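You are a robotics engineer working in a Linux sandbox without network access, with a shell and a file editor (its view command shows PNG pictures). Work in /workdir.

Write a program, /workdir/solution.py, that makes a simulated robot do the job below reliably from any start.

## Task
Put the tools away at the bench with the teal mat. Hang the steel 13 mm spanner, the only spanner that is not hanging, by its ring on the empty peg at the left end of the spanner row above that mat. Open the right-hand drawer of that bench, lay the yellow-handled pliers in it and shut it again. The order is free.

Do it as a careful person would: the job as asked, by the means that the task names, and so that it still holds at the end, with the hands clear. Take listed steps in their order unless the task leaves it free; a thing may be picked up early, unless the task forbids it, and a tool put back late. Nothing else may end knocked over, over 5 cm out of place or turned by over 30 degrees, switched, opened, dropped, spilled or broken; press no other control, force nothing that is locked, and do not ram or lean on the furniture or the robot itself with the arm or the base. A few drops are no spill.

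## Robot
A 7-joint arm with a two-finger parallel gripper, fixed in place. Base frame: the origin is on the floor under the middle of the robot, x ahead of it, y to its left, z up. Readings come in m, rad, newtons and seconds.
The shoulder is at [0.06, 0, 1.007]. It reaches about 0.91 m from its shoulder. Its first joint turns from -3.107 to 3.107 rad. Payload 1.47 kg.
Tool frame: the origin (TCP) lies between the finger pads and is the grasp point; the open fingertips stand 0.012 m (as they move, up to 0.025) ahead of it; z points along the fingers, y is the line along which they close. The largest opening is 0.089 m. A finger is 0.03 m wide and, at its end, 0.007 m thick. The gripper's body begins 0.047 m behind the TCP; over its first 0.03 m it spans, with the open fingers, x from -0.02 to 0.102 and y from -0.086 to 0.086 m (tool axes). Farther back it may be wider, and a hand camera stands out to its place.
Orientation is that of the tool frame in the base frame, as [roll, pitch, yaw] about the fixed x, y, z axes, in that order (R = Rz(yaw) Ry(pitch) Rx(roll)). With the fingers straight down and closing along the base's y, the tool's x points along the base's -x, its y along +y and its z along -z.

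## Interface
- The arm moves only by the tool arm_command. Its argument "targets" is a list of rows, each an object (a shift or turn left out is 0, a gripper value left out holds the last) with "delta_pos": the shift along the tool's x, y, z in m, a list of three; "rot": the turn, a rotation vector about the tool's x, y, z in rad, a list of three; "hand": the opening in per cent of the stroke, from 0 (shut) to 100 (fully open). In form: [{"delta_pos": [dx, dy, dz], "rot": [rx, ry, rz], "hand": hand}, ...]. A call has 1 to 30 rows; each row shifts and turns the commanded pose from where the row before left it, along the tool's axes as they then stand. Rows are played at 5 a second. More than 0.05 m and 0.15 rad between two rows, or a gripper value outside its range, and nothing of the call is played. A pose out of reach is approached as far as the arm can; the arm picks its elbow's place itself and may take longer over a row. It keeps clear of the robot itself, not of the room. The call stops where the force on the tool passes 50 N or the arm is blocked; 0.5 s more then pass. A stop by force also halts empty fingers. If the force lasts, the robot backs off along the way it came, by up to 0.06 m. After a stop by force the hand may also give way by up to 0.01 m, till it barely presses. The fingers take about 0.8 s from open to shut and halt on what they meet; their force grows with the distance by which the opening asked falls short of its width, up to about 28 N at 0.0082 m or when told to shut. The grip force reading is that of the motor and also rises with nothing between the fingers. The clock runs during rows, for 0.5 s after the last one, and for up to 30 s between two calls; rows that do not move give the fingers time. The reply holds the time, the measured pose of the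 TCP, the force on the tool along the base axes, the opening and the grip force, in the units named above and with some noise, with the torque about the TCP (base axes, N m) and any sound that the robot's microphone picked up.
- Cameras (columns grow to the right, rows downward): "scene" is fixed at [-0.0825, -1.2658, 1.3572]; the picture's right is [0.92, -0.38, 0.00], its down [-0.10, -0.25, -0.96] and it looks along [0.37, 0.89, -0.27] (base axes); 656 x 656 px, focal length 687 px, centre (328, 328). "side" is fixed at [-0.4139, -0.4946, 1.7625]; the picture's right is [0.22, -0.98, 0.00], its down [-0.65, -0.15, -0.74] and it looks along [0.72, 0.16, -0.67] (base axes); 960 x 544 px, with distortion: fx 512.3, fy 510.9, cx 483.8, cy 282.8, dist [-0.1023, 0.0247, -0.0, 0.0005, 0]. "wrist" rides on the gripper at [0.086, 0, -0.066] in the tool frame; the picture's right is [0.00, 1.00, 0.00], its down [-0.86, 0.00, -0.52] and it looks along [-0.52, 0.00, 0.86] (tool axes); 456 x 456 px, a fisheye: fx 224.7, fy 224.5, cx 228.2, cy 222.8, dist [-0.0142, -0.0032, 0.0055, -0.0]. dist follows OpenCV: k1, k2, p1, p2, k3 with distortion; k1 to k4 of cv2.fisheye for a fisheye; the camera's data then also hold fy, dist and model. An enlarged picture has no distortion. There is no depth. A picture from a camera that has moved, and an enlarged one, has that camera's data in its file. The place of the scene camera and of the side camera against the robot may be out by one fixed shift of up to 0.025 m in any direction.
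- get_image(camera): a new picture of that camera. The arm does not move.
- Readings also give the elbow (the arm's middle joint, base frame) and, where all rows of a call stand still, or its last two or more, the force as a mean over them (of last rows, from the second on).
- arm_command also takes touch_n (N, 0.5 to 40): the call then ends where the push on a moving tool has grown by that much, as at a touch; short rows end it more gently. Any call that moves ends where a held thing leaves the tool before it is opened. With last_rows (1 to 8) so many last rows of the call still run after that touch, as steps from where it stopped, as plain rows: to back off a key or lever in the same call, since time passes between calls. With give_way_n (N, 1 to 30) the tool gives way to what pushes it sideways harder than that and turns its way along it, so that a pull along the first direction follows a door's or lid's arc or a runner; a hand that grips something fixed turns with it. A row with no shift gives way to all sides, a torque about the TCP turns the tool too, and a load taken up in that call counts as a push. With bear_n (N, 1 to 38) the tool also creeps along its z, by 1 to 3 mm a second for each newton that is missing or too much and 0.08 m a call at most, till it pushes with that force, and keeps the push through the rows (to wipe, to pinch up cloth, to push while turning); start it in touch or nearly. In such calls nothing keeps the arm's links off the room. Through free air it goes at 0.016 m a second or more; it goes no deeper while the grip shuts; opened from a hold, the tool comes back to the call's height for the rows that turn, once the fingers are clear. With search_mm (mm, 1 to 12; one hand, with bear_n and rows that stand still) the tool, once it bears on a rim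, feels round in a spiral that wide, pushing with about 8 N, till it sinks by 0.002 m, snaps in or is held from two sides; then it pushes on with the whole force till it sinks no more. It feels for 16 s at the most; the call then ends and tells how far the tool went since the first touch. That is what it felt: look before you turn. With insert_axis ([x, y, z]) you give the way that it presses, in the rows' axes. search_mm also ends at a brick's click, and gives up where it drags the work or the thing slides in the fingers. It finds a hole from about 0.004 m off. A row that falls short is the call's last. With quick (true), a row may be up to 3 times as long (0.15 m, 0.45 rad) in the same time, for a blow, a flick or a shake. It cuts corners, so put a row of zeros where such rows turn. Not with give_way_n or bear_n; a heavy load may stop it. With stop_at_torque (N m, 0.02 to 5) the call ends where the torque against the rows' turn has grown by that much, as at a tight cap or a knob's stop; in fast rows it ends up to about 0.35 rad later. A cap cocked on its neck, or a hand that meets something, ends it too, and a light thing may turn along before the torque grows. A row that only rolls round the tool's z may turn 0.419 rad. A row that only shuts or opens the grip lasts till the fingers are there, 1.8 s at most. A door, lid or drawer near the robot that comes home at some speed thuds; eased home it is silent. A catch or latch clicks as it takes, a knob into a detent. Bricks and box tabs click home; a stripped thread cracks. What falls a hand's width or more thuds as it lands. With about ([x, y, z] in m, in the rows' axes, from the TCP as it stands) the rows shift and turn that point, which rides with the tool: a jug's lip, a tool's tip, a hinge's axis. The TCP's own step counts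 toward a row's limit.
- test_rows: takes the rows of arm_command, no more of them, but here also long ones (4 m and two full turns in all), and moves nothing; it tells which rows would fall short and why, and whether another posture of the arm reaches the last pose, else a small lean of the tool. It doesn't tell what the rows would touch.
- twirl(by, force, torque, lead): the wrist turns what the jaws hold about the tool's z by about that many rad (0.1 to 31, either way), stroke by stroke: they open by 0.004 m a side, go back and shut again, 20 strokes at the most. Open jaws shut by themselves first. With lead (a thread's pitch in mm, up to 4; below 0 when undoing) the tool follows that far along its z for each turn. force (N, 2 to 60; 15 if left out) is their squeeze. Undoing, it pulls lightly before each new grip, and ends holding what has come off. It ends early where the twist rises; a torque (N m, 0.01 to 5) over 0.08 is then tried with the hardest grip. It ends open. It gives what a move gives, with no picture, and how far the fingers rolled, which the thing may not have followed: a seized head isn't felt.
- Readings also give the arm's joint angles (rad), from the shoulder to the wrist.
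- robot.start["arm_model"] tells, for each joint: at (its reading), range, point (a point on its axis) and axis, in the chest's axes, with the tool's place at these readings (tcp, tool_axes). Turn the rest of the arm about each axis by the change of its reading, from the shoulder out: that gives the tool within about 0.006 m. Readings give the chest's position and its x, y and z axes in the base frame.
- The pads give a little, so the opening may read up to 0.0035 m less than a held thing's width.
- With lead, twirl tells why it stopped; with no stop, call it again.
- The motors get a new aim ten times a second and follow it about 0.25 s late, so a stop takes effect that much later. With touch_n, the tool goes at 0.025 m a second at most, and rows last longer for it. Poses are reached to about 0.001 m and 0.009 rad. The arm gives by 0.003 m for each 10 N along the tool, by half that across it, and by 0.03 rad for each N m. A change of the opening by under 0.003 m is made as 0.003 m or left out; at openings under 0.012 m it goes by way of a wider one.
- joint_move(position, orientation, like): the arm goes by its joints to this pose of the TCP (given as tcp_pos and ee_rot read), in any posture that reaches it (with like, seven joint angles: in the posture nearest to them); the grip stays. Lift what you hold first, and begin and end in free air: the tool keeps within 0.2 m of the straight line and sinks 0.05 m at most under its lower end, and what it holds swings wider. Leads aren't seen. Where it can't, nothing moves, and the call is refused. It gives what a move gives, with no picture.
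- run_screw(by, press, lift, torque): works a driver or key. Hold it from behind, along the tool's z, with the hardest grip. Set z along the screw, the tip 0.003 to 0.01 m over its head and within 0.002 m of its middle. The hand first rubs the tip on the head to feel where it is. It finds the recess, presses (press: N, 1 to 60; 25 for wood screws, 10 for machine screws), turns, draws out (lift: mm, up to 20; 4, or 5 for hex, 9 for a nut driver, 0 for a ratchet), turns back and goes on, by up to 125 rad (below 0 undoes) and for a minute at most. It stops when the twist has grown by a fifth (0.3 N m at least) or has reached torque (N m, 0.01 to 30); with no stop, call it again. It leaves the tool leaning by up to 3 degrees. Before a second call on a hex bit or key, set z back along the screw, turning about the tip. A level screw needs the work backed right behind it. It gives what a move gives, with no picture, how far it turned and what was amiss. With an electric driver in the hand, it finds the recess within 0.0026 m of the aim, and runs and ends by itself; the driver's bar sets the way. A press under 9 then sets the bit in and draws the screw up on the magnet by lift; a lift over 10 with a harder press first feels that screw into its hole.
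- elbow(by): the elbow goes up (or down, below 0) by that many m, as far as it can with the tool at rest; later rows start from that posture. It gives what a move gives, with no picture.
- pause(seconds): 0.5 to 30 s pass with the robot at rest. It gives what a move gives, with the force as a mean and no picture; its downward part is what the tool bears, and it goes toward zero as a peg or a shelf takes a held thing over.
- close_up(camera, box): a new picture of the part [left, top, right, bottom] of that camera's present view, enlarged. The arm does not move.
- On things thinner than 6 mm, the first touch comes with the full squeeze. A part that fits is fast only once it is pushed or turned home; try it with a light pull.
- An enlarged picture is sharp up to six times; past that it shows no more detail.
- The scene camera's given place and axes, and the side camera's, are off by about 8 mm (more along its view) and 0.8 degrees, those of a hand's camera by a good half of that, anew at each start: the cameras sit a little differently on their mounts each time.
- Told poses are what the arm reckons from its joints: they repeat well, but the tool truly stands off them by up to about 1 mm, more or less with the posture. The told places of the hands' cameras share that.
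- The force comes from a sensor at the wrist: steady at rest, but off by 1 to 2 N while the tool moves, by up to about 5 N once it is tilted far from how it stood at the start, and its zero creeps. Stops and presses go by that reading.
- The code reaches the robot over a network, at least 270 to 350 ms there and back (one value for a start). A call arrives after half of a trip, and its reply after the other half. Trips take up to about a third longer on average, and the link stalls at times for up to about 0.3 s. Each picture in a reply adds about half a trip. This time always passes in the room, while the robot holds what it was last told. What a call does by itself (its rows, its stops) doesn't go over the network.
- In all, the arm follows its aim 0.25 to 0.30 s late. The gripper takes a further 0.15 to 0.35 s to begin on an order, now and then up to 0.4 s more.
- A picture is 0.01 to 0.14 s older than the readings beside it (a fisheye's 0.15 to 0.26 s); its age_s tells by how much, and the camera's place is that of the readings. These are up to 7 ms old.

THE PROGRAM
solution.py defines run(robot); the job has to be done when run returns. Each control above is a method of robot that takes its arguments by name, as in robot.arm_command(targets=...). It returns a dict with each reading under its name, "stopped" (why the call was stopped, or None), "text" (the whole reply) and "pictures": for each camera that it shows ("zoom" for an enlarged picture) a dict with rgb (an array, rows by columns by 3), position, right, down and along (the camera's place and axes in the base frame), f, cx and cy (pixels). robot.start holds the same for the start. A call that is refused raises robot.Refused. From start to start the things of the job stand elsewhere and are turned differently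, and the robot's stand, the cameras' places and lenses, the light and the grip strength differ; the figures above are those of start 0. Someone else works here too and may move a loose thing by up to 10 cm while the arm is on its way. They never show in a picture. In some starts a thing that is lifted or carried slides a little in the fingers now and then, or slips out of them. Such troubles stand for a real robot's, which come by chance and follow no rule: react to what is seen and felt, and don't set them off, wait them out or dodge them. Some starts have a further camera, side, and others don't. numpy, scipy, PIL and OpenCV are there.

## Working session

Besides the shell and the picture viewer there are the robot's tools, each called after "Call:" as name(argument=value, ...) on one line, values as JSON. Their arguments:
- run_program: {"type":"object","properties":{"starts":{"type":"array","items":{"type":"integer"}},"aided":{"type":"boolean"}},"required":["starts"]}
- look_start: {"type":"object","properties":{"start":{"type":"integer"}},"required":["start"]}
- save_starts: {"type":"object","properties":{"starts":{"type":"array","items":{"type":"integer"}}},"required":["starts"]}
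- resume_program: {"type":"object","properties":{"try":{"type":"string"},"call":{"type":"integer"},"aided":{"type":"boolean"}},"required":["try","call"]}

Start 0 reads:
time_s: 0.0
tcp_pos: [0.2943, -0.1264, 1.3798]
ee_rot: [3.141, 0.0, 3.14]
ft_force: [0.0, 0.0, 0.0]
torque: [0.0, 0.0, 0.0]
opening: 0.0888
finger_force: 0.0
joint angles: [-0.761, 0.075, 0.335, 0.489, -0.045, 2.581, 2.677]
elbow: [0.1239, -0.037, 1.2951]
chest position: [0.0, -0.0001, 1.0068]
chest axes: [[1.0, 0.0, 0.0], [0.0, 1.0, 0.0], [0.0, 0.0, 1.0]]
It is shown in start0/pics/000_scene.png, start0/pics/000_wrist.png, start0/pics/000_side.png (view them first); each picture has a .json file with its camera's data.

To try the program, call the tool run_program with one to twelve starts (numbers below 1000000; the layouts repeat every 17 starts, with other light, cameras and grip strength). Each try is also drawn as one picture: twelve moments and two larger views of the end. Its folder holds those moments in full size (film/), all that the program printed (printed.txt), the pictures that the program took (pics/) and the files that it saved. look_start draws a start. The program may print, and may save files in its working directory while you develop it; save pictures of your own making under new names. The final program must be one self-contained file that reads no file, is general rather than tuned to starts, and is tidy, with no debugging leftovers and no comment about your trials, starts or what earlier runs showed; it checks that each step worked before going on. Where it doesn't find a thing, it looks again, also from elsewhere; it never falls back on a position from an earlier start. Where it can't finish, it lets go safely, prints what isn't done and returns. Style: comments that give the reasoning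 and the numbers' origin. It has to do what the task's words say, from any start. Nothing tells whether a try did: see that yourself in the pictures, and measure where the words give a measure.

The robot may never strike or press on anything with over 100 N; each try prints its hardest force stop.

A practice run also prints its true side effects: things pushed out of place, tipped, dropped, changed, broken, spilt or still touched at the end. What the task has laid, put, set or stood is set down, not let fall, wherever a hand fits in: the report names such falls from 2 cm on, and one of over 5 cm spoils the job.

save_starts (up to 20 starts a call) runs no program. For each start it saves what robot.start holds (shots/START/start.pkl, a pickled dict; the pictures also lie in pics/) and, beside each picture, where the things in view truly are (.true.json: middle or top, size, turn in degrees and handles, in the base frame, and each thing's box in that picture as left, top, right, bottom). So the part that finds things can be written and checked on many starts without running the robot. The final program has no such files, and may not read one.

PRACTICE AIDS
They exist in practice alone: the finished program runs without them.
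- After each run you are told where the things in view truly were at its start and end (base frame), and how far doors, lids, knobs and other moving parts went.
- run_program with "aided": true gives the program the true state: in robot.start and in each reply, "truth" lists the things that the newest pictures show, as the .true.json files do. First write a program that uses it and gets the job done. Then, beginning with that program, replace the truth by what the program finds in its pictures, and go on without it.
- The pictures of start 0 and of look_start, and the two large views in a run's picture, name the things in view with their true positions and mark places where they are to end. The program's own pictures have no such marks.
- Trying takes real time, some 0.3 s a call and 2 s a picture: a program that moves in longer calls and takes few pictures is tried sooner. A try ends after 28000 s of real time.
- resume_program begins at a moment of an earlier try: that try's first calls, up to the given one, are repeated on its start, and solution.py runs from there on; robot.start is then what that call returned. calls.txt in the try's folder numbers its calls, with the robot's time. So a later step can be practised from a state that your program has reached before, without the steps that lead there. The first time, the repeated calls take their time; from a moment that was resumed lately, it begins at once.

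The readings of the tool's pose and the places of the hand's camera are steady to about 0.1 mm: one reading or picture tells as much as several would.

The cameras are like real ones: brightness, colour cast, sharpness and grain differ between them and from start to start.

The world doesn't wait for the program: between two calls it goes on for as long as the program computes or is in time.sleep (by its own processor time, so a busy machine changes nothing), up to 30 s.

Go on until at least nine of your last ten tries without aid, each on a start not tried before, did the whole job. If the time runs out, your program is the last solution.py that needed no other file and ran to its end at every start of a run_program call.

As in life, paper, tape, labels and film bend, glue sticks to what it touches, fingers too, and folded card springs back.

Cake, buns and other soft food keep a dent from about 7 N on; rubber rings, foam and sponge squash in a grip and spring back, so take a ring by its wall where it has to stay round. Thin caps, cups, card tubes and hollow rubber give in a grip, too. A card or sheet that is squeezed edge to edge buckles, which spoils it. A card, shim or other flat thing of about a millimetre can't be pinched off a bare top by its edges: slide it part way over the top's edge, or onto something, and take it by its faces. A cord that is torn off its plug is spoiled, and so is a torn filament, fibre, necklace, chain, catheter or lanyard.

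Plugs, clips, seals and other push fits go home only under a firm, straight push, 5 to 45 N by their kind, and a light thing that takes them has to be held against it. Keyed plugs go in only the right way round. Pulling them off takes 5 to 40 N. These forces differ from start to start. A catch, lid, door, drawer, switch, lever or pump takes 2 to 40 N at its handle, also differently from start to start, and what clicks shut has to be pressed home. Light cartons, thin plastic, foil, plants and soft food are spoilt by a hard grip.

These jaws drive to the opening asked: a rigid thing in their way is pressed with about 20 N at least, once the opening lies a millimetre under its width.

```bash
cd /workdir; ls -laR . | head -50; cat start0/pics/*.json; nproc; free -g; python3 -c "import cv2, scipy, numpy; print(cv2.__version__, scipy.__version__, numpy.__version__)"; pip list 2>/dev/null
```

```text
.:
total 16
drwxr-xr-x  4 agent agent 4096 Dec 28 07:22 .
drwxr-xr-x 22 root  root  4096 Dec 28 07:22 ..
drwxr-xr-x  2 agent agent 4096 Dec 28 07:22 pics
drwxr-xr-x  3 agent agent 4096 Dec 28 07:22 start0

./pics:
total 8
drwxr-xr-x 2 agent agent 4096 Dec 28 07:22 .
drwxr-xr-x 4 agent agent 4096 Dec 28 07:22 ..

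./start0:
total 12
drwxr-xr-x 3 agent agent 4096 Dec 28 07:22 .
drwxr-xr-x 4 agent agent 4096 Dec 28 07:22 ..
drwxr-xr-x 2 agent agent 4096 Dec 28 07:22 pics

./start0/pics:
total 1580
drwxr-xr-x 2 agent agent   4096 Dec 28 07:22 .
drwxr-xr-x 3 agent agent   4096 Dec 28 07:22 ..
-rw-r--r-- 1 agent agent    199 Jan  1  1970 000_scene.json
-rw-r--r-- 1 agent agent 570590 Jan  1  1970 000_scene.png
-rw-r--r-- 1 agent agent    274 Jan  1  1970 000_side.json
-rw-r--r-- 1 agent agent 761723 Jan  1  1970 000_side.png
-rw-r--r-- 1 agent agent    270 Jan  1  1970 000_wrist.json
-rw-r--r-- 1 agent agent 258999 Jan  1  1970 000_wrist.png
{"position": [-0.0825, -1.2658, 1.3572], "right": [0.9243, -0.3815, 0.0], "down": [-0.1048, -0.2539, -0.9615], "along": [0.3669, 0.8888, -0.2746], "f": 687.1, "cx": 328.0, "cy": 328.0, "age_s": 0.13}{"position": [-0.4139, -0.4946, 1.7625], "right": [0.217, -0.9762, 0.0], "down": [-0.6542, -0.1454, -0.7422], "along": [0.7245, 0.161, -0.6702], "f": 512.3, "cx": 483.8, "cy": 282.8, "fy": 510.9, "dist": [-0.1023, 0.0247, -0.0, 0.0005, 0], "model": "radial", "age_s": 0.114}{"position": [0.2086, -0.1263, 1.446], "right": [0.0013, 1.0, 0.0011], "down": [0.8562, -0.0016, 0.5167], "along": [0.5167, 0.0003, -0.8562], "f": 224.7, "cx": 228.2, "cy": 222.8, "fy": 224.5, "dist": [-0.0142, -0.0032, 0.0055, -0.0], "model": "fisheye", "age_s": 0.221}2
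               total        used        free      shared  buff/cache   available
Mem:               3           0           3           0           0           3
Swap:              0           0           0
4.12.0 1.16.1 2.3.5
```

View /workdir/start0/pics/000_scene.png

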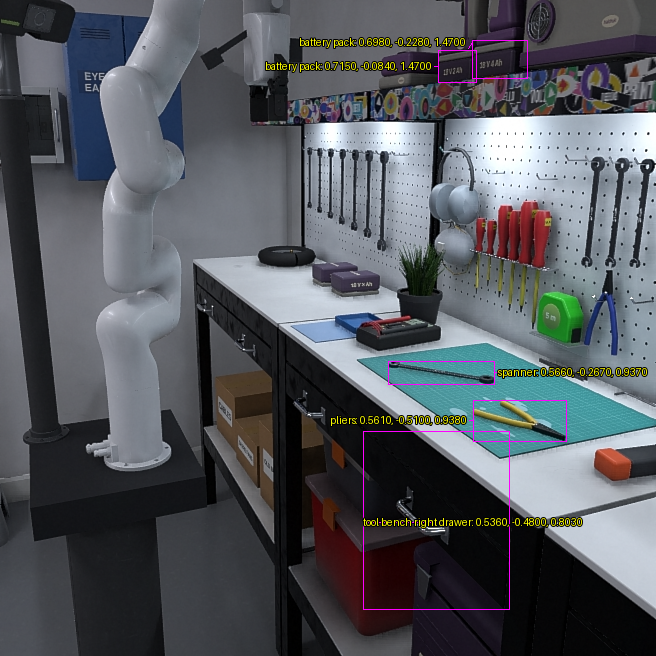

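View /workdir/start0/pics/000_wrist.png

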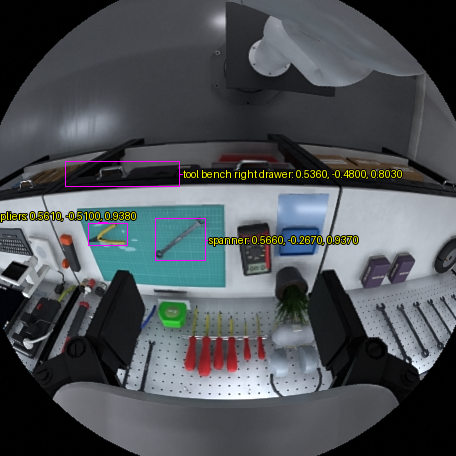

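View /workdir/start0/pics/000_side.png

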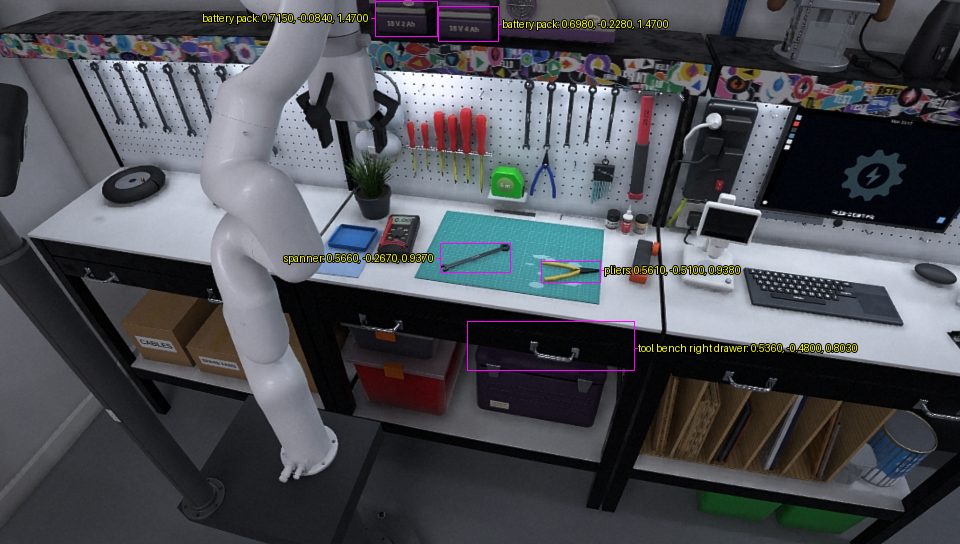

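Call:
save_starts(starts=[0,1,2,3,4,5,6,7,8,9,10,11,12,13,14,15,16])

```text
shots/0: start.pkl, pics/000_scene.true.json, pics/000_wrist.true.json, pics/000_side.true.json
shots/1: start.pkl, pics/000_scene.true.json, pics/000_wrist.true.json, pics/000_side.true.json
shots/2: start.pkl, pics/000_scene.true.json, pics/000_wrist.true.json, pics/000_side.true.json
shots/3: start.pkl, pics/000_scene.true.json, pics/000_wrist.true.json, pics/000_side.true.json
shots/4: start.pkl, pics/000_scene.true.json, pics/000_wrist.true.json, pics/000_side.true.json
shots/5: start.pkl, pics/000_scene.true.json, pics/000_wrist.true.json, pics/000_side.true.json
shots/6: start.pkl, pics/000_scene.true.json, pics/000_wrist.true.json, pics/000_side.true.json
shots/7: start.pkl, pics/000_scene.true.json, pics/000_wrist.true.json, pics/000_side.true.json
shots/8: start.pkl, pics/000_scene.true.json, pics/000_wrist.true.json, pics/000_side.true.json
shots/9: start.pkl, pics/000_scene.true.json, pics/000_wrist.true.json, pics/000_side.true.json
shots/10: start.pkl, pics/000_scene.true.json, pics/000_wrist.true.json, pics/000_side.true.json
shots/11: start.pkl, pics/000_scene.true.json, pics/000_wrist.true.json, pics/000_side.true.json
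shots/12: start.pkl, pics/000_scene.true.json, pics/000_wrist.true.json, pics/000_side.true.json
shots/13: start.pkl, pics/000_scene.true.json, pics/000_wrist.true.json, pics/000_side.true.json
shots/14: start.pkl, pics/000_scene.true.json, pics/000_wrist.true.json, pics/000_side.true.json
shots/15: start.pkl, pics/000_scene.true.json, pics/000_wrist.true.json, pics/000_side.true.json
shots/16: start.pkl, pics/000_scene.true.json, pics/000_wrist.true.json, pics/000_side.true.json
```

```bash
cd /workdir; ls -R shots/0 shots/1; cat shots/0/pics/000_scene.true.json; echo; cat shots/0/pics/000_side.true.json; echo; cat shots/0/pics/000_wrist.true.json; python3 -c "
import pickle
d=pickle.load(open('shots/0/start.pkl','rb'))
for k,v in d.items():
    if k=='pictures':
        for c,p in v.items(): print(c,{a:(b if a!='rgb' else b.shape) for a,b in p.items()})
    else: print(k,v)
"
```

```text
shots/0:
pics
start.pkl

shots/0/pics:
000_scene.json
000_scene.png
000_scene.true.json
000_side.json
000_side.png
000_side.true.json
000_wrist.json
000_wrist.png
000_wrist.true.json

shots/1:
pics
start.pkl

shots/1/pics:
000_scene.json
000_scene.png
000_scene.true.json
000_side.json
000_side.png
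000_side.true.json
000_wrist.json
000_wrist.png
000_wrist.true.json
{"time_s": 0.0, "things": [{"name": "spanner", "centre": [0.566, -0.267, 0.937], "size": [0.195, 0.025, 0.008], "yaw": -50.0, "tilt": 0, "foot_top_z": [0.933, 0.941], "box": [388, 361, 494, 384]}, {"name": "first spanner peg", "top": [0.798, -0.304, 1.31], "size": [0.006, 0.04], "yaw": -90.0}, {"name": "tool bench right drawer", "centre": [0.536, -0.48, 0.803], "handles": [[0.382, -0.497, 0.811]], "moves": "slides", "axis": [-1.0, 0.0, 0.0], "now": 0.0, "shut_open": [0.0, 0.306], "box": [363, 431, 509, 609]}, {"name": "pliers", "centre": [0.561, -0.51, 0.938], "size": [0.141, 0.075, 0.013], "yaw": -77.0, "tilt": 0, "foot_top_z": [0.931, 0.945], "box": [473, 400, 566, 441]}, {"name": "battery pack", "centre": [0.698, -0.228, 1.47], "size": [0.078, 0.116, 0.055], "yaw": 180.0, "tilt": 180, "foot_top_z": [1.443, 1.498], "box": [472, 40, 527, 78]}, {"name": "battery pack", "centre": [0.715, -0.084, 1.47], "size": [0.078, 0.116, 0.055], "yaw": 180.0, "tilt": 180, "foot_top_z": [1.443, 1.498], "box": [438, 50, 476, 82]}]}
{"time_s": 0.0, "things": [{"name": "spanner", "centre": [0.566, -0.267, 0.937], "size": [0.195, 0.025, 0.008], "yaw": -50.0, "tilt": 0, "foot_top_z": [0.933, 0.941], "box": [440, 243, 510, 272]}, {"name": "first spanner peg", "top": [0.798, -0.304, 1.31], "size": [0.006, 0.04], "yaw": -90.0}, {"name": "tool bench right drawer", "centre": [0.536, -0.48, 0.803], "handles": [[0.382, -0.497, 0.811]], "moves": "slides", "axis": [-1.0, 0.0, 0.0], "now": 0.0, "shut_open": [0.0, 0.306], "box": [467, 321, 634, 370]}, {"name": "pliers", "centre": [0.561, -0.51, 0.938], "size": [0.141, 0.075, 0.013], "yaw": -77.0, "tilt": 0, "foot_top_z": [0.931, 0.945], "box": [541, 261, 600, 282]}, {"name": "battery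 pack", "centre": [0.698, -0.228, 1.47], "size": [0.078, 0.116, 0.055], "yaw": 180.0, "tilt": 180, "foot_top_z": [1.443, 1.498], "box": [438, 6, 498, 41]}, {"name": "battery pack", "centre": [0.715, -0.084, 1.47], "size": [0.078, 0.116, 0.055], "yaw": 180.0, "tilt": 180, "foot_top_z": [1.443, 1.498], "box": [375, 1, 437, 36]}]}
{"time_s": 0.0, "things": [{"name": "spanner", "centre": [0.566, -0.267, 0.937], "size": [0.195, 0.025, 0.008], "yaw": -50.0, "tilt": 0, "foot_top_z": [0.933, 0.941], "box": [155, 218, 205, 260]}, {"name": "first spanner peg", "top": [0.798, -0.304, 1.31], "size": [0.006, 0.04], "yaw": -90.0}, {"name": "tool bench right drawer", "centre": [0.536, -0.48, 0.803], "handles": [[0.382, -0.497, 0.811]], "moves": "slides", "axis": [-1.0, 0.0, 0.0], "now": 0.0, "shut_open": [0.0, 0.306], "box": [65, 161, 179, 186]}, {"name": "pliers", "centre": [0.561, -0.51, 0.938], "size": [0.141, 0.075, 0.013], "yaw": -77.0, "tilt": 0, "foot_top_z": [0.931, 0.945], "box": [88, 223, 127, 245]}, {"name": "battery pack", "centre": [0.698, -0.228, 1.47], "size": [0.078, 0.116, 0.055], "yaw": 180.0, "tilt": 180, "foot_top_z": [1.443, 1.498]}, {"name": "battery pack", "centre": [0.715, -0.084, 1.47], "size": [0.078, 0.116, 0.055], "yaw": 180.0, "tilt": 180, "foot_top_z": [1.443, 1.498]}]}stopped None
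text time_s: 0.0
tcp_pos: [0.2943, -0.1264, 1.3798]
ee_rot: [3.141, 0.0, 3.14]
ft_force: [0.0, 0.0, 0.0]
torque: [0.0, 0.0, 0.0]
opening: 0.0888
finger_force: 0.0
joint angles: [-0.761, 0.075, 0.335, 0.489, -0.045, 2.581, 2.677]
elbow: [0.1239, -0.037, 1.2951]
chest position: [0.0, -0.0001, 1.0068]
chest axes: [[1.0, 0.0, 0.0], [0.0, 1.0, 0.0], [0.0, 0.0, 1.0]]
time_s 0.0
tcp_pos [0.2943, -0.1264, 1.3798]
ee_rot [3.141, 0.0, 3.14]
ft_force [0.0, 0.0, 0.0]
torque [0.0, 0.0, 0.0]
opening 0.0888
finger_force 0.0
joint angles [-0.761, 0.075, 0.335, 0.489, -0.045, 2.581, 2.677]
elbow [0.1239, -0.037, 1.2951]
chest position [0.0, -0.0001, 1.0068]
chest axes [[1.0, 0.0, 0.0], [0.0, 1.0, 0.0], [0.0, 0.0, 1.0]]
scene {'position': array([-0.0825, -1.2658,  1.3572]), 'right': array([ 0.9243, -0.3815,  0.    ]), 'down': array([-0.1048, -0.2539, -0.9615]), 'along': array([ 0.3669,  0.8888, -0.2746]), 'f': 687.1, 'cx': 328.0, 'cy': 328.0, 'age_s': 0.13, 'rgb': (656, 656, 3)}
wrist {'position': array([ 0.2086, -0.1263,  1.446 ]), 'right': array([0.0013, 1.    , 0.0011]), 'down': array([ 0.8562, -0.0016,  0.5167]), 'along': array([ 5.167e-01,  3.000e-04, -8.562e-01]), 'f': 224.7, 'cx': 228.2, 'cy': 222.8, 'fy': 224.5, 'dist': array([-0.0142, -0.0032,  0.0055, -0.    ]), 'model': 'fisheye', 'age_s': 0.221, 'rgb': (456, 456, 3)}
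side {'position': array([-0.4139, -0.4946,  1.7625]), 'right': array([ 0.217 , -0.9762,  0.    ]), 'down': array([-0.6542, -0.1454, -0.7422]), 'along': array([ 0.7245,  0.161 , -0.6702]), 'f': 512.3, 'cx': 483.8, 'cy': 282.8, 'fy': 510.9, 'dist': array([-0.1023,  0.0247, -0.    ,  0.0005,  0.    ]), 'model': 'radial', 'age_s': 0.114, 'rgb': (544, 960, 3)}
arm_model {'at': [-0.76079, 0.07522, 0.33423, 0.48939, -0.04485, 2.58047, 2.67786], 'range': [[-3.05433, 3.05433], [-2.02458, 2.05949], [-3.05433, 3.05433], [-0.05236, 3.15905], [-3.05433, 3.05433], [-1.65806, 3.10669], [-3.05433, 3.05433]], 'point': [[0.06, 0.0, 0.0], [0.06, 0.0, 0.0], [0.076, -0.0152, 0.2922], [0.1237, -0.0368, 0.2884], [0.2262, -0.0925, 0.6196], [0.2262, -0.0925, 0.6196], [0.2942, -0.1265, 0.5226]], 'axis': [[0.0, 0.0, 1.0], [0.6895, 0.7243, 0.0], [0.0545, -0.0518, 0.9972], [0.4143, 0.9098, 0.0247], [0.4751, -0.2393, 0.8468], [0.4487, 0.8937, 0.0009], [0.0005, 0.0007, -1.0]], 'slides': [False, False, False, False, False, False, False], 'tcp': [0.2943, -0.1264, 0.3728], 'tool_axes': [[-1.0, 0.0016, -0.0005], [0.0016, 1.0, 0.0007], [0.0005, 0.0007, -1.0]]}
```

```bash
cd /workdir; python3 -c "
import pickle,json
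for s in range(17):
    d=pickle.load(open(f'shots/{s}/start.pkl','rb'))
    print('==',s,d['tcp_pos'],d['ee_rot'],d['chest position'],list(d['pictures']), d['arm_model']['point'][0], d['joint angles'])
    for c in ['scene','side']:
        p=d['pictures'][c]; print('   ',c,p['position'],p['along'],p['f'],p['rgb'].shape)
    t=json.load(open(f'shots/{s}/pics/000_side.true.json'))
    for th in t['things']:
        if 'batt' in th['name']: continue
        print('   ',{k:v for k,v in th.items() if k not in('box','moves')})
"
```

```text
== 0 [0.2943, -0.1264, 1.3798] [3.141, 0.0, 3.14] [0.0, -0.0001, 1.0068] ['scene', 'wrist', 'side'] [0.06, 0.0, 0.0] [-0.761, 0.075, 0.335, 0.489, -0.045, 2.581, 2.677]
    scene [-0.0825 -1.2658  1.3572] [ 0.3669  0.8888 -0.2746] 687.1 (656, 656, 3)
    side [-0.4139 -0.4946  1.7625] [ 0.7245  0.161  -0.6702] 512.3 (544, 960, 3)
    {'name': 'spanner', 'centre': [0.566, -0.267, 0.937], 'size': [0.195, 0.025, 0.008], 'yaw': -50.0, 'tilt': 0, 'foot_top_z': [0.933, 0.941]}
    {'name': 'first spanner peg', 'top': [0.798, -0.304, 1.31], 'size': [0.006, 0.04], 'yaw': -90.0}
    {'name': 'tool bench right drawer', 'centre': [0.536, -0.48, 0.803], 'handles': [[0.382, -0.497, 0.811]], 'axis': [-1.0, 0.0, 0.0], 'now': 0.0, 'shut_open': [0.0, 0.306]}
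    {'name': 'pliers', 'centre': [0.561, -0.51, 0.938], 'size': [0.141, 0.075, 0.013], 'yaw': -77.0, 'tilt': 0, 'foot_top_z': [0.931, 0.945]}
== 1 [0.3012, 0.1081, 1.3803] [3.14, 0.002, 3.14] [-0.0, -0.0, 1.007] ['scene', 'wrist', 'side'] [0.06, 0.0, 0.0] [0.279, 0.056, 0.166, 0.515, -0.017, 2.569, -2.707]
    scene [ 1.1327 -0.3403  1.4391] [-0.732   0.5777 -0.3612] 747.3 (656, 656, 3)
    side [ 0.9007 -1.1216  2.012 ] [-0.2746  0.8087 -0.5202] 695.9 (544, 960, 3)
    {'name': 'spanner', 'centre': [0.356, 0.527, 0.937], 'size': [0.195, 0.025, 0.008], 'yaw': 102.0, 'tilt': 0, 'foot_top_z': [0.933, 0.941]}
    {'name': 'first spanner peg', 'top': [0.354, 0.748, 1.31], 'size': [0.006, 0.04], 'yaw': 0.0}
    {'name': 'tool bench right drawer', 'centre': [0.53, 0.486, 0.803], 'handles': [[0.547, 0.332, 0.811]], 'axis': [0.0, -1.0, 0.0], 'now': 0.0, 'shut_open': [0.0, 0.306]}
    {'name': 'pliers', 'centre': [0.487, 0.568, 0.938], 'size': [0.141, 0.075, 0.013], 'yaw': -53.0, 'tilt': 0, 'foot_top_z': [0.931, 0.945]}
== 2 [0.308, 0.0973, 1.2297] [3.139, 0.0, -3.142] [0.0, -0.0001, 1.0068] ['scene', 'wrist', 'side'] [0.06, 0.0, 0.0] [1.372, -0.684, -0.478, 1.733, -0.328, 2.012, -2.297]
    scene [1.3336 0.2231 1.4722] [-0.9274  0.1205 -0.3542] 640.6 (656, 656, 3)
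    side [ 0.7273 -0.3413  1.7632] [-0.3627  0.6734 -0.6441] 540.7 (544, 960, 3)
    {'name': 'spanner', 'centre': [0.292, 0.582, 0.937], 'size': [0.195, 0.025, 0.008], 'yaw': -31.0, 'tilt': 0, 'foot_top_z': [0.933, 0.941]}
    {'name': 'first spanner peg', 'top': [0.304, 0.798, 1.31], 'size': [0.006, 0.04], 'yaw': 0.0}
    {'name': 'tool bench right drawer', 'centre': [0.48, 0.536, 0.803], 'handles': [[0.497, 0.382, 0.811]], 'axis': [0.0, -1.0, 0.0], 'now': 0.0, 'shut_open': [0.0, 0.306]}
    {'name': 'pliers', 'centre': [0.512, 0.581, 0.938], 'size': [0.141, 0.075, 0.013], 'yaw': -6.0, 'tilt': 0, 'foot_top_z': [0.931, 0.945]}
== 3 [0.3156, 0.0786, 1.2295] [-3.141, 0.0, 3.141] [0.0, -0.0001, 1.0071] ['scene', 'wrist', 'side'] [0.06, 0.0, 0.0] [0.935, -0.592, -0.335, 1.745, -0.199, 1.955, -2.564]
    scene [-0.806   0.467   1.4406] [ 0.9469  0.0501 -0.3176] 671.4 (656, 656, 3)
    side [0.7822 0.1888 1.9018] [-0.66    0.157  -0.7347] 670.2 (544, 960, 3)
    {'name': 'spanner', 'centre': [0.009, 0.563, 0.937], 'size': [0.195, 0.025, 0.008], 'yaw': 172.0, 'tilt': 0, 'foot_top_z': [0.933, 0.941]}
    {'name': 'first spanner peg', 'top': [0.054, 0.848, 1.31], 'size': [0.006, 0.04], 'yaw': 0.0}
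    {'name': 'tool bench right drawer', 'centre': [0.23, 0.586, 0.803], 'handles': [[0.247, 0.432, 0.811]], 'axis': [0.0, -1.0, 0.0], 'now': 0.0, 'shut_open': [0.0, 0.306]}
    {'name': 'pliers', 'centre': [0.211, 0.63, 0.938], 'size': [0.141, 0.075, 0.013], 'yaw': 67.0, 'tilt': 0, 'foot_top_z': [0.931, 0.945]}
== 4 [0.3193, -0.0192, 1.3804] [3.141, 0.0, 3.138] [-0.0001, -0.0001, 1.007] ['scene', 'wrist', 'side'] [0.06, 0.0, 0.0] [0.086, 0.195, -0.393, 0.253, 0.176, 2.702, 3.004]
    scene [-0.6536 -0.6145  1.346 ] [ 0.9151  0.2843 -0.2859] 761.4 (656, 656, 3)
    side [-0.277  -0.3726  1.9686] [ 0.5232  0.1007 -0.8462] 500.6 (544, 960, 3)
    {'name': 'spanner', 'centre': [0.536, -0.28, 0.937], 'size': [0.195, 0.025, 0.008], 'yaw': -177.0, 'tilt': 0, 'foot_top_z': [0.933, 0.941]}
    {'name': 'first spanner peg', 'top': [0.748, -0.304, 1.31], 'size': [0.006, 0.04], 'yaw': -90.0}
    {'name': 'tool bench right drawer', 'centre': [0.486, -0.48, 0.803], 'handles': [[0.332, -0.497, 0.811]], 'axis': [-1.0, 0.0, 0.0], 'now': 0.0, 'shut_open': [0.0, 0.306]}
    {'name': 'pliers', 'centre': [0.502, -0.52, 0.938], 'size': [0.141, 0.075, 0.013], 'yaw': -161.0, 'tilt': 0, 'foot_top_z': [0.931, 0.945]}
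    {'name': 'pack charger', 'centre': [0.655, 0.086, 1.477], 'size': [0.135, 0.135, 0.068], 'yaw': -90.0, 'tilt': 0, 'foot_top_z': [1.443, 1.511]}
    {'name': 'cordless drill', 'centre': [0.665, -0.073, 1.579], 'size': [0.074, 0.16, 0.161], 'yaw': 180.0, 'tilt': 180, 'foot_top_z': [1.498, 1.659]}
    {'name': 'orbital sander', 'centre': [0.648, -0.228, 1.571], 'size': [0.116, 0.116, 0.146], 'yaw': 180.0, 'tilt': 180, 'foot_top_z': [1.498, 1.644]}
    {'name': 'ear defenders', 'centre': [0.73, 0.045, 1.243], 'size': [0.142, 0.069, 0.166], 'yaw': -90.0, 'tilt': 0, 'foot_top_z': [1.16, 1.326]}
== 5 [0.3261, -0.0192, 1.2294] [3.141, 0.0, 3.142] [0.0001, 0.0, 1.007] ['scene', 'wrist', 'side'] [0.06, 0.0, 0.0] [0.948, -0.689, -0.487, 1.731, -0.337, 2.018, -2.731]
    scene [1.3359 0.1338 1.3981] [-0.9288  0.2229 -0.2961] 654.2 (656, 656, 3)
    side [ 0.7643 -0.2866  1.7559] [-0.4369  0.6366 -0.6355] 545.4 (544, 960, 3)
    {'name': 'spanner', 'centre': [0.317, 0.626, 0.937], 'size': [0.195, 0.025, 0.008], 'yaw': -137.0, 'tilt': 0, 'foot_top_z': [0.933, 0.941]}
    {'name': 'first spanner peg', 'top': [0.304, 0.848, 1.31], 'size': [0.006, 0.04], 'yaw': 0.0}
    {'name': 'tool bench right drawer', 'centre': [0.48, 0.586, 0.803], 'handles': [[0.497, 0.432, 0.811]], 'axis': [0.0, -1.0, 0.0], 'now': 0.0, 'shut_open': [0.0, 0.306]}
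    {'name': 'pliers', 'centre': [0.46, 0.677, 0.938], 'size': [0.141, 0.075, 0.013], 'yaw': 101.0, 'tilt': 0, 'foot_top_z': [0.931, 0.945]}
== 6 [0.3176, 0.0719, 1.2296] [-3.141, 0.0, 3.141] [0.0001, -0.0001, 1.0068] ['scene', 'wrist', 'side'] [0.06, 0.0, 0.0] [1.246, -0.675, -0.473, 1.735, -0.319, 2.007, -2.414]
    scene [ 1.1142 -0.3582  1.4204] [-0.7044  0.6181 -0.349 ] 704.9 (656, 656, 3)
    side [ 0.5807 -0.8163  1.8602] [-0.1334  0.8176 -0.5601] 695.9 (544, 960, 3)
    {'name': 'spanner', 'centre': [0.307, 0.545, 0.937], 'size': [0.195, 0.025, 0.008], 'yaw': -90.0, 'tilt': 0, 'foot_top_z': [0.933, 0.941]}
    {'name': 'first spanner peg', 'top': [0.354, 0.748, 1.31], 'size': [0.006, 0.04], 'yaw': 0.0}
    {'name': 'tool bench right drawer', 'centre': [0.53, 0.486, 0.803], 'handles': [[0.547, 0.332, 0.811]], 'axis': [0.0, -1.0, 0.0], 'now': 0.0, 'shut_open': [0.0, 0.306]}
    {'name': 'pliers', 'centre': [0.569, 0.549, 0.938], 'size': [0.141, 0.075, 0.013], 'yaw': 21.0, 'tilt': 0, 'foot_top_z': [0.931, 0.945]}
== 7 [0.3251, -0.031, 1.2295] [3.141, 0.0, 3.141] [-0.0001, -0.0001, 1.007] ['scene', 'wrist', 'side'] [0.06, 0.0, 0.0] [1.065, -0.747, -0.531, 1.723, -0.4, 2.058, -2.679]
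    scene [ 1.2812 -0.033   1.3751] [-0.9012  0.3238 -0.2881] 672.7 (656, 656, 3)
    side [ 0.8421 -0.3314  1.7047] [-0.5022  0.6318 -0.5905] 547.5 (544, 960, 3)
    {'name': 'spanner', 'centre': [0.253, 0.549, 0.937], 'size': [0.195, 0.025, 0.008], 'yaw': 101.0, 'tilt': 0, 'foot_top_z': [0.933, 0.941]}
    {'name': 'first spanner peg', 'top': [0.304, 0.798, 1.31], 'size': [0.006, 0.04], 'yaw': 0.0}
    {'name': 'tool bench right drawer', 'centre': [0.48, 0.536, 0.803], 'handles': [[0.497, 0.382, 0.811]], 'axis': [0.0, -1.0, 0.0], 'now': 0.0, 'shut_open': [0.0, 0.306]}
    {'name': 'pliers', 'centre': [0.47, 0.598, 0.938], 'size': [0.141, 0.075, 0.013], 'yaw': 86.0, 'tilt': 0, 'foot_top_z': [0.931, 0.945]}
== 8 [0.3137, -0.0655, 1.3798] [-3.142, 0.0, -3.142] [-0.0001, 0.0, 1.0071] ['scene', 'wrist', 'side'] [0.06, 0.0, 0.0] [-0.215, 0.03, -0.042, 0.555, 0.002, 2.555, 2.887]
    scene [ 0.8436 -0.8829  1.5079] [-0.3346  0.8521 -0.4025] 679.3 (656, 656, 3)
    side [ 0.2085 -0.7533  2.1938] [ 0.2519  0.549  -0.797 ] 663.5 (544, 960, 3)
    {'name': 'spanner', 'centre': [0.629, 0.258, 0.937], 'size': [0.195, 0.025, 0.008], 'yaw': 45.0, 'tilt': 0, 'foot_top_z': [0.933, 0.941]}
    {'name': 'first spanner peg', 'top': [0.814, 0.385, 1.31], 'size': [0.006, 0.04], 'yaw': -45.0}
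    {'name': 'tool bench right drawer', 'centre': [0.754, 0.075, 0.803], 'handles': [[0.657, -0.046, 0.811]], 'axis': [-0.71, -0.71, 0.0], 'now': 0.0, 'shut_open': [0.0, 0.306]}
    {'name': 'pliers', 'centre': [0.809, 0.167, 0.938], 'size': [0.141, 0.075, 0.013], 'yaw': -61.0, 'tilt': 0, 'foot_top_z': [0.931, 0.945]}
== 9 [0.2839, 0.1479, 1.3799] [-3.141, 0.0, -3.141] [0.0, 0.0001, 1.007] ['scene', 'wrist', 'side'] [0.06, 0.0, 0.0] [0.468, 0.106, 0.166, 0.431, -0.035, 2.602, -2.538]
    scene [1.2301 0.1475 1.5282] [-0.8862  0.2142 -0.4108] 635.3 (656, 656, 3)
    side [ 0.7242 -0.1236  1.9042] [-0.4372  0.4848 -0.7575] 556.4 (544, 960, 3)
    {'name': 'spanner', 'centre': [0.177, 0.555, 0.937], 'size': [0.195, 0.025, 0.008], 'yaw': -176.0, 'tilt': 0, 'foot_top_z': [0.933, 0.941]}
    {'name': 'first spanner peg', 'top': [0.254, 0.848, 1.31], 'size': [0.006, 0.04], 'yaw': 0.0}
    {'name': 'tool bench right drawer', 'centre': [0.43, 0.586, 0.803], 'handles': [[0.447, 0.432, 0.811]], 'axis': [0.0, -1.0, 0.0], 'now': 0.0, 'shut_open': [0.0, 0.306]}
    {'name': 'pliers', 'centre': [0.366, 0.663, 0.938], 'size': [0.141, 0.075, 0.013], 'yaw': 159.0, 'tilt': 0, 'foot_top_z': [0.931, 0.945]}
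== 10 [0.3228, -0.0486, 1.2294] [3.14, -0.002, -3.138] [0.0001, 0.0001, 1.007] ['scene', 'wrist', 'side'] [0.06, 0.0, 0.0] [-1.644, -0.866, 0.569, 1.7, 0.515, 2.159, 2.19]
    scene [ 1.236  -0.2223  1.3071] [-0.8263  0.509  -0.2412] 702.6 (656, 656, 3)
    side [ 0.621  -0.4136  1.7346] [-0.2365  0.7363 -0.634 ] 529.1 (544, 960, 3)
    {'name': 'spanner', 'centre': [0.329, 0.594, 0.937], 'size': [0.195, 0.025, 0.008], 'yaw': -20.0, 'tilt': 0, 'foot_top_z': [0.933, 0.941]}
    {'name': 'first spanner peg', 'top': [0.354, 0.798, 1.31], 'size': [0.006, 0.04], 'yaw': 0.0}
    {'name': 'tool bench right drawer', 'centre': [0.53, 0.536, 0.803], 'handles': [[0.547, 0.382, 0.811]], 'axis': [0.0, -1.0, 0.0], 'now': 0.0, 'shut_open': [0.0, 0.306]}
    {'name': 'pliers', 'centre': [0.549, 0.551, 0.938], 'size': [0.141, 0.075, 0.013], 'yaw': -157.0, 'tilt': 0, 'foot_top_z': [0.931, 0.945]}
== 11 [0.324, 0.0368, 1.229] [3.142, 0.0, 3.141] [-0.0, -0.0001, 1.0071] ['scene', 'wrist', 'side'] [0.06, 0.0, 0.0] [1.012, -0.649, -0.435, 1.742, -0.283, 1.986, -2.601]
    scene [ 0.3056 -0.9487  1.3072] [ 0.188   0.9496 -0.2507] 779.5 (656, 656, 3)
    side [ 0.8149 -0.8494  1.6005] [-0.3071  0.8215 -0.4804] 599.6 (544, 960, 3)
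    {'name': 'spanner', 'centre': [0.641, 0.234, 0.937], 'size': [0.195, 0.025, 0.008], 'yaw': -81.0, 'tilt': 0, 'foot_top_z': [0.933, 0.941]}
    {'name': 'first spanner peg', 'top': [0.814, 0.385, 1.31], 'size': [0.006, 0.04], 'yaw': -45.0}
    {'name': 'tool bench right drawer', 'centre': [0.754, 0.075, 0.803], 'handles': [[0.657, -0.046, 0.811]], 'axis': [-0.71, -0.71, 0.0], 'now': 0.0, 'shut_open': [0.0, 0.306]}
    {'name': 'pliers', 'centre': [0.8, 0.106, 0.938], 'size': [0.141, 0.075, 0.013], 'yaw': -49.0, 'tilt': 0, 'foot_top_z': [0.931, 0.945]}
== 12 [0.3147, 0.0815, 1.2295] [-3.142, 0.0, -3.142] [0.0, -0.0001, 1.0071] ['scene', 'wrist', 'side'] [0.06, 0.0, 0.0] [0.944, -0.59, -0.333, 1.745, -0.197, 1.953, -2.552]
    scene [1.1078 0.2592 1.4746] [-0.9314  0.1004 -0.3498] 603.6 (656, 656, 3)
    side [ 1.0585 -0.2438  1.9373] [-0.6865  0.4209 -0.5929] 695.9 (544, 960, 3)
    {'name': 'spanner', 'centre': [-0.015, 0.639, 0.937], 'size': [0.195, 0.025, 0.008], 'yaw': -57.0, 'tilt': 0, 'foot_top_z': [0.933, 0.941]}
    {'name': 'first spanner peg', 'top': [0.054, 0.848, 1.31], 'size': [0.006, 0.04], 'yaw': 0.0}
    {'name': 'tool bench right drawer', 'centre': [0.23, 0.586, 0.803], 'handles': [[0.247, 0.432, 0.811]], 'axis': [0.0, -1.0, 0.0], 'now': 0.0, 'shut_open': [0.0, 0.306]}
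    {'name': 'pliers', 'centre': [0.204, 0.639, 0.938], 'size': [0.141, 0.075, 0.013], 'yaw': 22.0, 'tilt': 0, 'foot_top_z': [0.931, 0.945]}
== 13 [0.319, -0.0348, 1.3795] [-3.141, -0.002, -3.14] [-0.0, -0.0001, 1.007] ['scene', 'wrist', 'side'] [0.06, 0.0, 0.0] [-0.14, 0.023, 0.007, 0.567, -0.002, 2.552, 3.005]
    scene [ 0.15   -0.9648  1.3183] [ 0.2525  0.9316 -0.2615] 771.9 (656, 656, 3)
    side [ 0.9497 -0.6486  1.7455] [-0.5217  0.618  -0.5881] 644.6 (544, 960, 3)
    {'name': 'spanner', 'centre': [0.53, 0.236, 0.937], 'size': [0.195, 0.025, 0.008], 'yaw': 53.0, 'tilt': 0, 'foot_top_z': [0.933, 0.941]}
    {'name': 'first spanner peg', 'top': [0.708, 0.35, 1.31], 'size': [0.006, 0.04], 'yaw': -45.0}
    {'name': 'tool bench right drawer', 'centre': [0.648, 0.04, 0.803], 'handles': [[0.551, -0.081, 0.811]], 'axis': [-0.71, -0.71, 0.0], 'now': 0.0, 'shut_open': [0.0, 0.306]}
    {'name': 'pliers', 'centre': [0.723, 0.086, 0.938], 'size': [0.141, 0.075, 0.013], 'yaw': -33.0, 'tilt': 0, 'foot_top_z': [0.931, 0.945]}
== 14 [0.3218, -0.0504, 1.2293] [-3.141, -0.002, 3.14] [-0.0001, 0.0001, 1.0071] ['scene', 'wrist', 'side'] [0.06, 0.0, 0.0] [-1.648, -0.864, 0.569, 1.7, 0.513, 2.155, 2.19]
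    scene [-0.53   -0.7151  1.4853] [ 0.8439  0.3493 -0.4072] 723.4 (656, 656, 3)
    side [-0.0982 -1.1023  1.6569] [ 0.4048  0.7393 -0.5381] 573.5 (544, 960, 3)
    {'name': 'spanner', 'centre': [0.56, -0.208, 0.937], 'size': [0.195, 0.025, 0.008], 'yaw': -52.0, 'tilt': 0, 'foot_top_z': [0.933, 0.941]}
    {'name': 'first spanner peg', 'top': [0.798, -0.304, 1.31], 'size': [0.006, 0.04], 'yaw': -90.0}
    {'name': 'tool bench right drawer', 'centre': [0.536, -0.48, 0.803], 'handles': [[0.382, -0.497, 0.811]], 'axis': [-1.0, 0.0, 0.0], 'now': 0.0, 'shut_open': [0.0, 0.306]}
    {'name': 'pliers', 'centre': [0.578, -0.523, 0.938], 'size': [0.141, 0.075, 0.013], 'yaw': -38.0, 'tilt': 0, 'foot_top_z': [0.931, 0.945]}
    {'name': 'plastic tray liner', 'centre': [0.53, 0.075, 0.931], 'size': [0.14, 0.2, 0.003], 'yaw': -88.0, 'tilt': 0, 'foot_top_z': [0.93, 0.933]}
    {'name': 'multimeter', 'centre': [0.6, -0.05, 0.956], 'size': [0.085, 0.165, 0.052], 'yaw': -82.0, 'tilt': 0, 'foot_top_z': [0.93, 0.982]}
    {'name': 'screw tray', 'centre': [0.575, 0.075, 0.941], 'size': [0.11, 0.09, 0.016], 'yaw': -90.0, 'tilt': 0, 'foot_top_z': [0.933, 0.949]}
== 15 [0.3256, -0.0273, 1.2295] [-3.142, 0.0, 3.142] [-0.0001, -0.0, 1.0069] ['scene', 'wrist', 'side'] [0.06, 0.0, 0.0] [1.026, -0.728, -0.518, 1.726, -0.379, 2.044, -2.697]
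    scene [ 1.2095 -0.2099  1.2839] [-0.8436  0.4911 -0.2171] 686.2 (656, 656, 3)
    side [ 0.963  -0.644   1.8426] [-0.4447  0.7123 -0.5431] 695.9 (544, 960, 3)
    {'name': 'spanner', 'centre': [0.263, 0.588, 0.937], 'size': [0.195, 0.025, 0.008], 'yaw': 55.0, 'tilt': 0, 'foot_top_z': [0.933, 0.941]}
    {'name': 'first spanner peg', 'top': [0.304, 0.798, 1.31], 'size': [0.006, 0.04], 'yaw': 0.0}
    {'name': 'tool bench right drawer', 'centre': [0.48, 0.536, 0.803], 'handles': [[0.497, 0.382, 0.811]], 'axis': [0.0, -1.0, 0.0], 'now': 0.0, 'shut_open': [0.0, 0.306]}
    {'name': 'pliers', 'centre': [0.442, 0.626, 0.938], 'size': [0.141, 0.075, 0.013], 'yaw': 28.0, 'tilt': 0, 'foot_top_z': [0.931, 0.945]}
== 16 [0.3272, 0.0117, 1.23] [3.14, 0.0, 3.14] [0.0001, -0.0001, 1.0071] ['scene', 'wrist', 'side'] [0.06, 0.0, 0.0] [1.456, -0.843, -0.567, 1.702, -0.494, 2.136, -2.367]
    scene [ 0.6247 -1.0287  1.324 ] [-0.216   0.9419 -0.2571] 725.6 (656, 656, 3)
    side [-0.0659 -0.6861  1.6782] [ 0.5039  0.6179 -0.6035] 547.9 (544, 960, 3)
    {'name': 'spanner', 'centre': [0.54, 0.18, 0.937], 'size': [0.195, 0.025, 0.008], 'yaw': -123.0, 'tilt': 0, 'foot_top_z': [0.933, 0.941]}
    {'name': 'first spanner peg', 'top': [0.744, 0.314, 1.31], 'size': [0.006, 0.04], 'yaw': -45.0}
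    {'name': 'tool bench right drawer', 'centre': [0.683, 0.004, 0.803], 'handles': [[0.586, -0.117, 0.811]], 'axis': [-0.71, -0.71, 0.0], 'now': 0.0, 'shut_open': [0.0, 0.306]}
    {'name': 'pliers', 'centre': [0.697, 0.032, 0.938], 'size': [0.141, 0.075, 0.013], 'yaw': -120.0, 'tilt': 0, 'foot_top_z': [0.931, 0.945]}
```

```bash
cd /workdir; mkdir -p viz; python3 -c "
import pickle,cv2,numpy as np
for cam,sz,n in [('scene',(492,492),4),('side',(640,363),3),('wrist',(456,456),4)]:
    ims=[]
    for s in range(17):
        d=pickle.load(open(f'shots/{s}/start.pkl','rb'))
        im=cv2.resize(d['pictures'][cam]['rgb'][:,:,::-1],sz,interpolation=cv2.INTER_AREA).copy()
        cv2.putText(im,str(s),(5,25),0,0.9,(0,255,255),2)
        ims.append(im)
    per=n*(2 if cam!='side' else 3)
    for k in range(0,17,per):
        g=ims[k:k+per]
        while len(g)%n: g.append(np.zeros_like(ims[0]))
        cv2.imwrite(f'viz/{cam}_{k}.png',np.vstack([np.hstack(g[i:i+n]) for i in range(0,len(g),n)]))
"; ls viz
```

```text
scene_0.png
scene_16.png
scene_8.png
side_0.png
side_9.png
wrist_0.png
wrist_16.png
wrist_8.png
```

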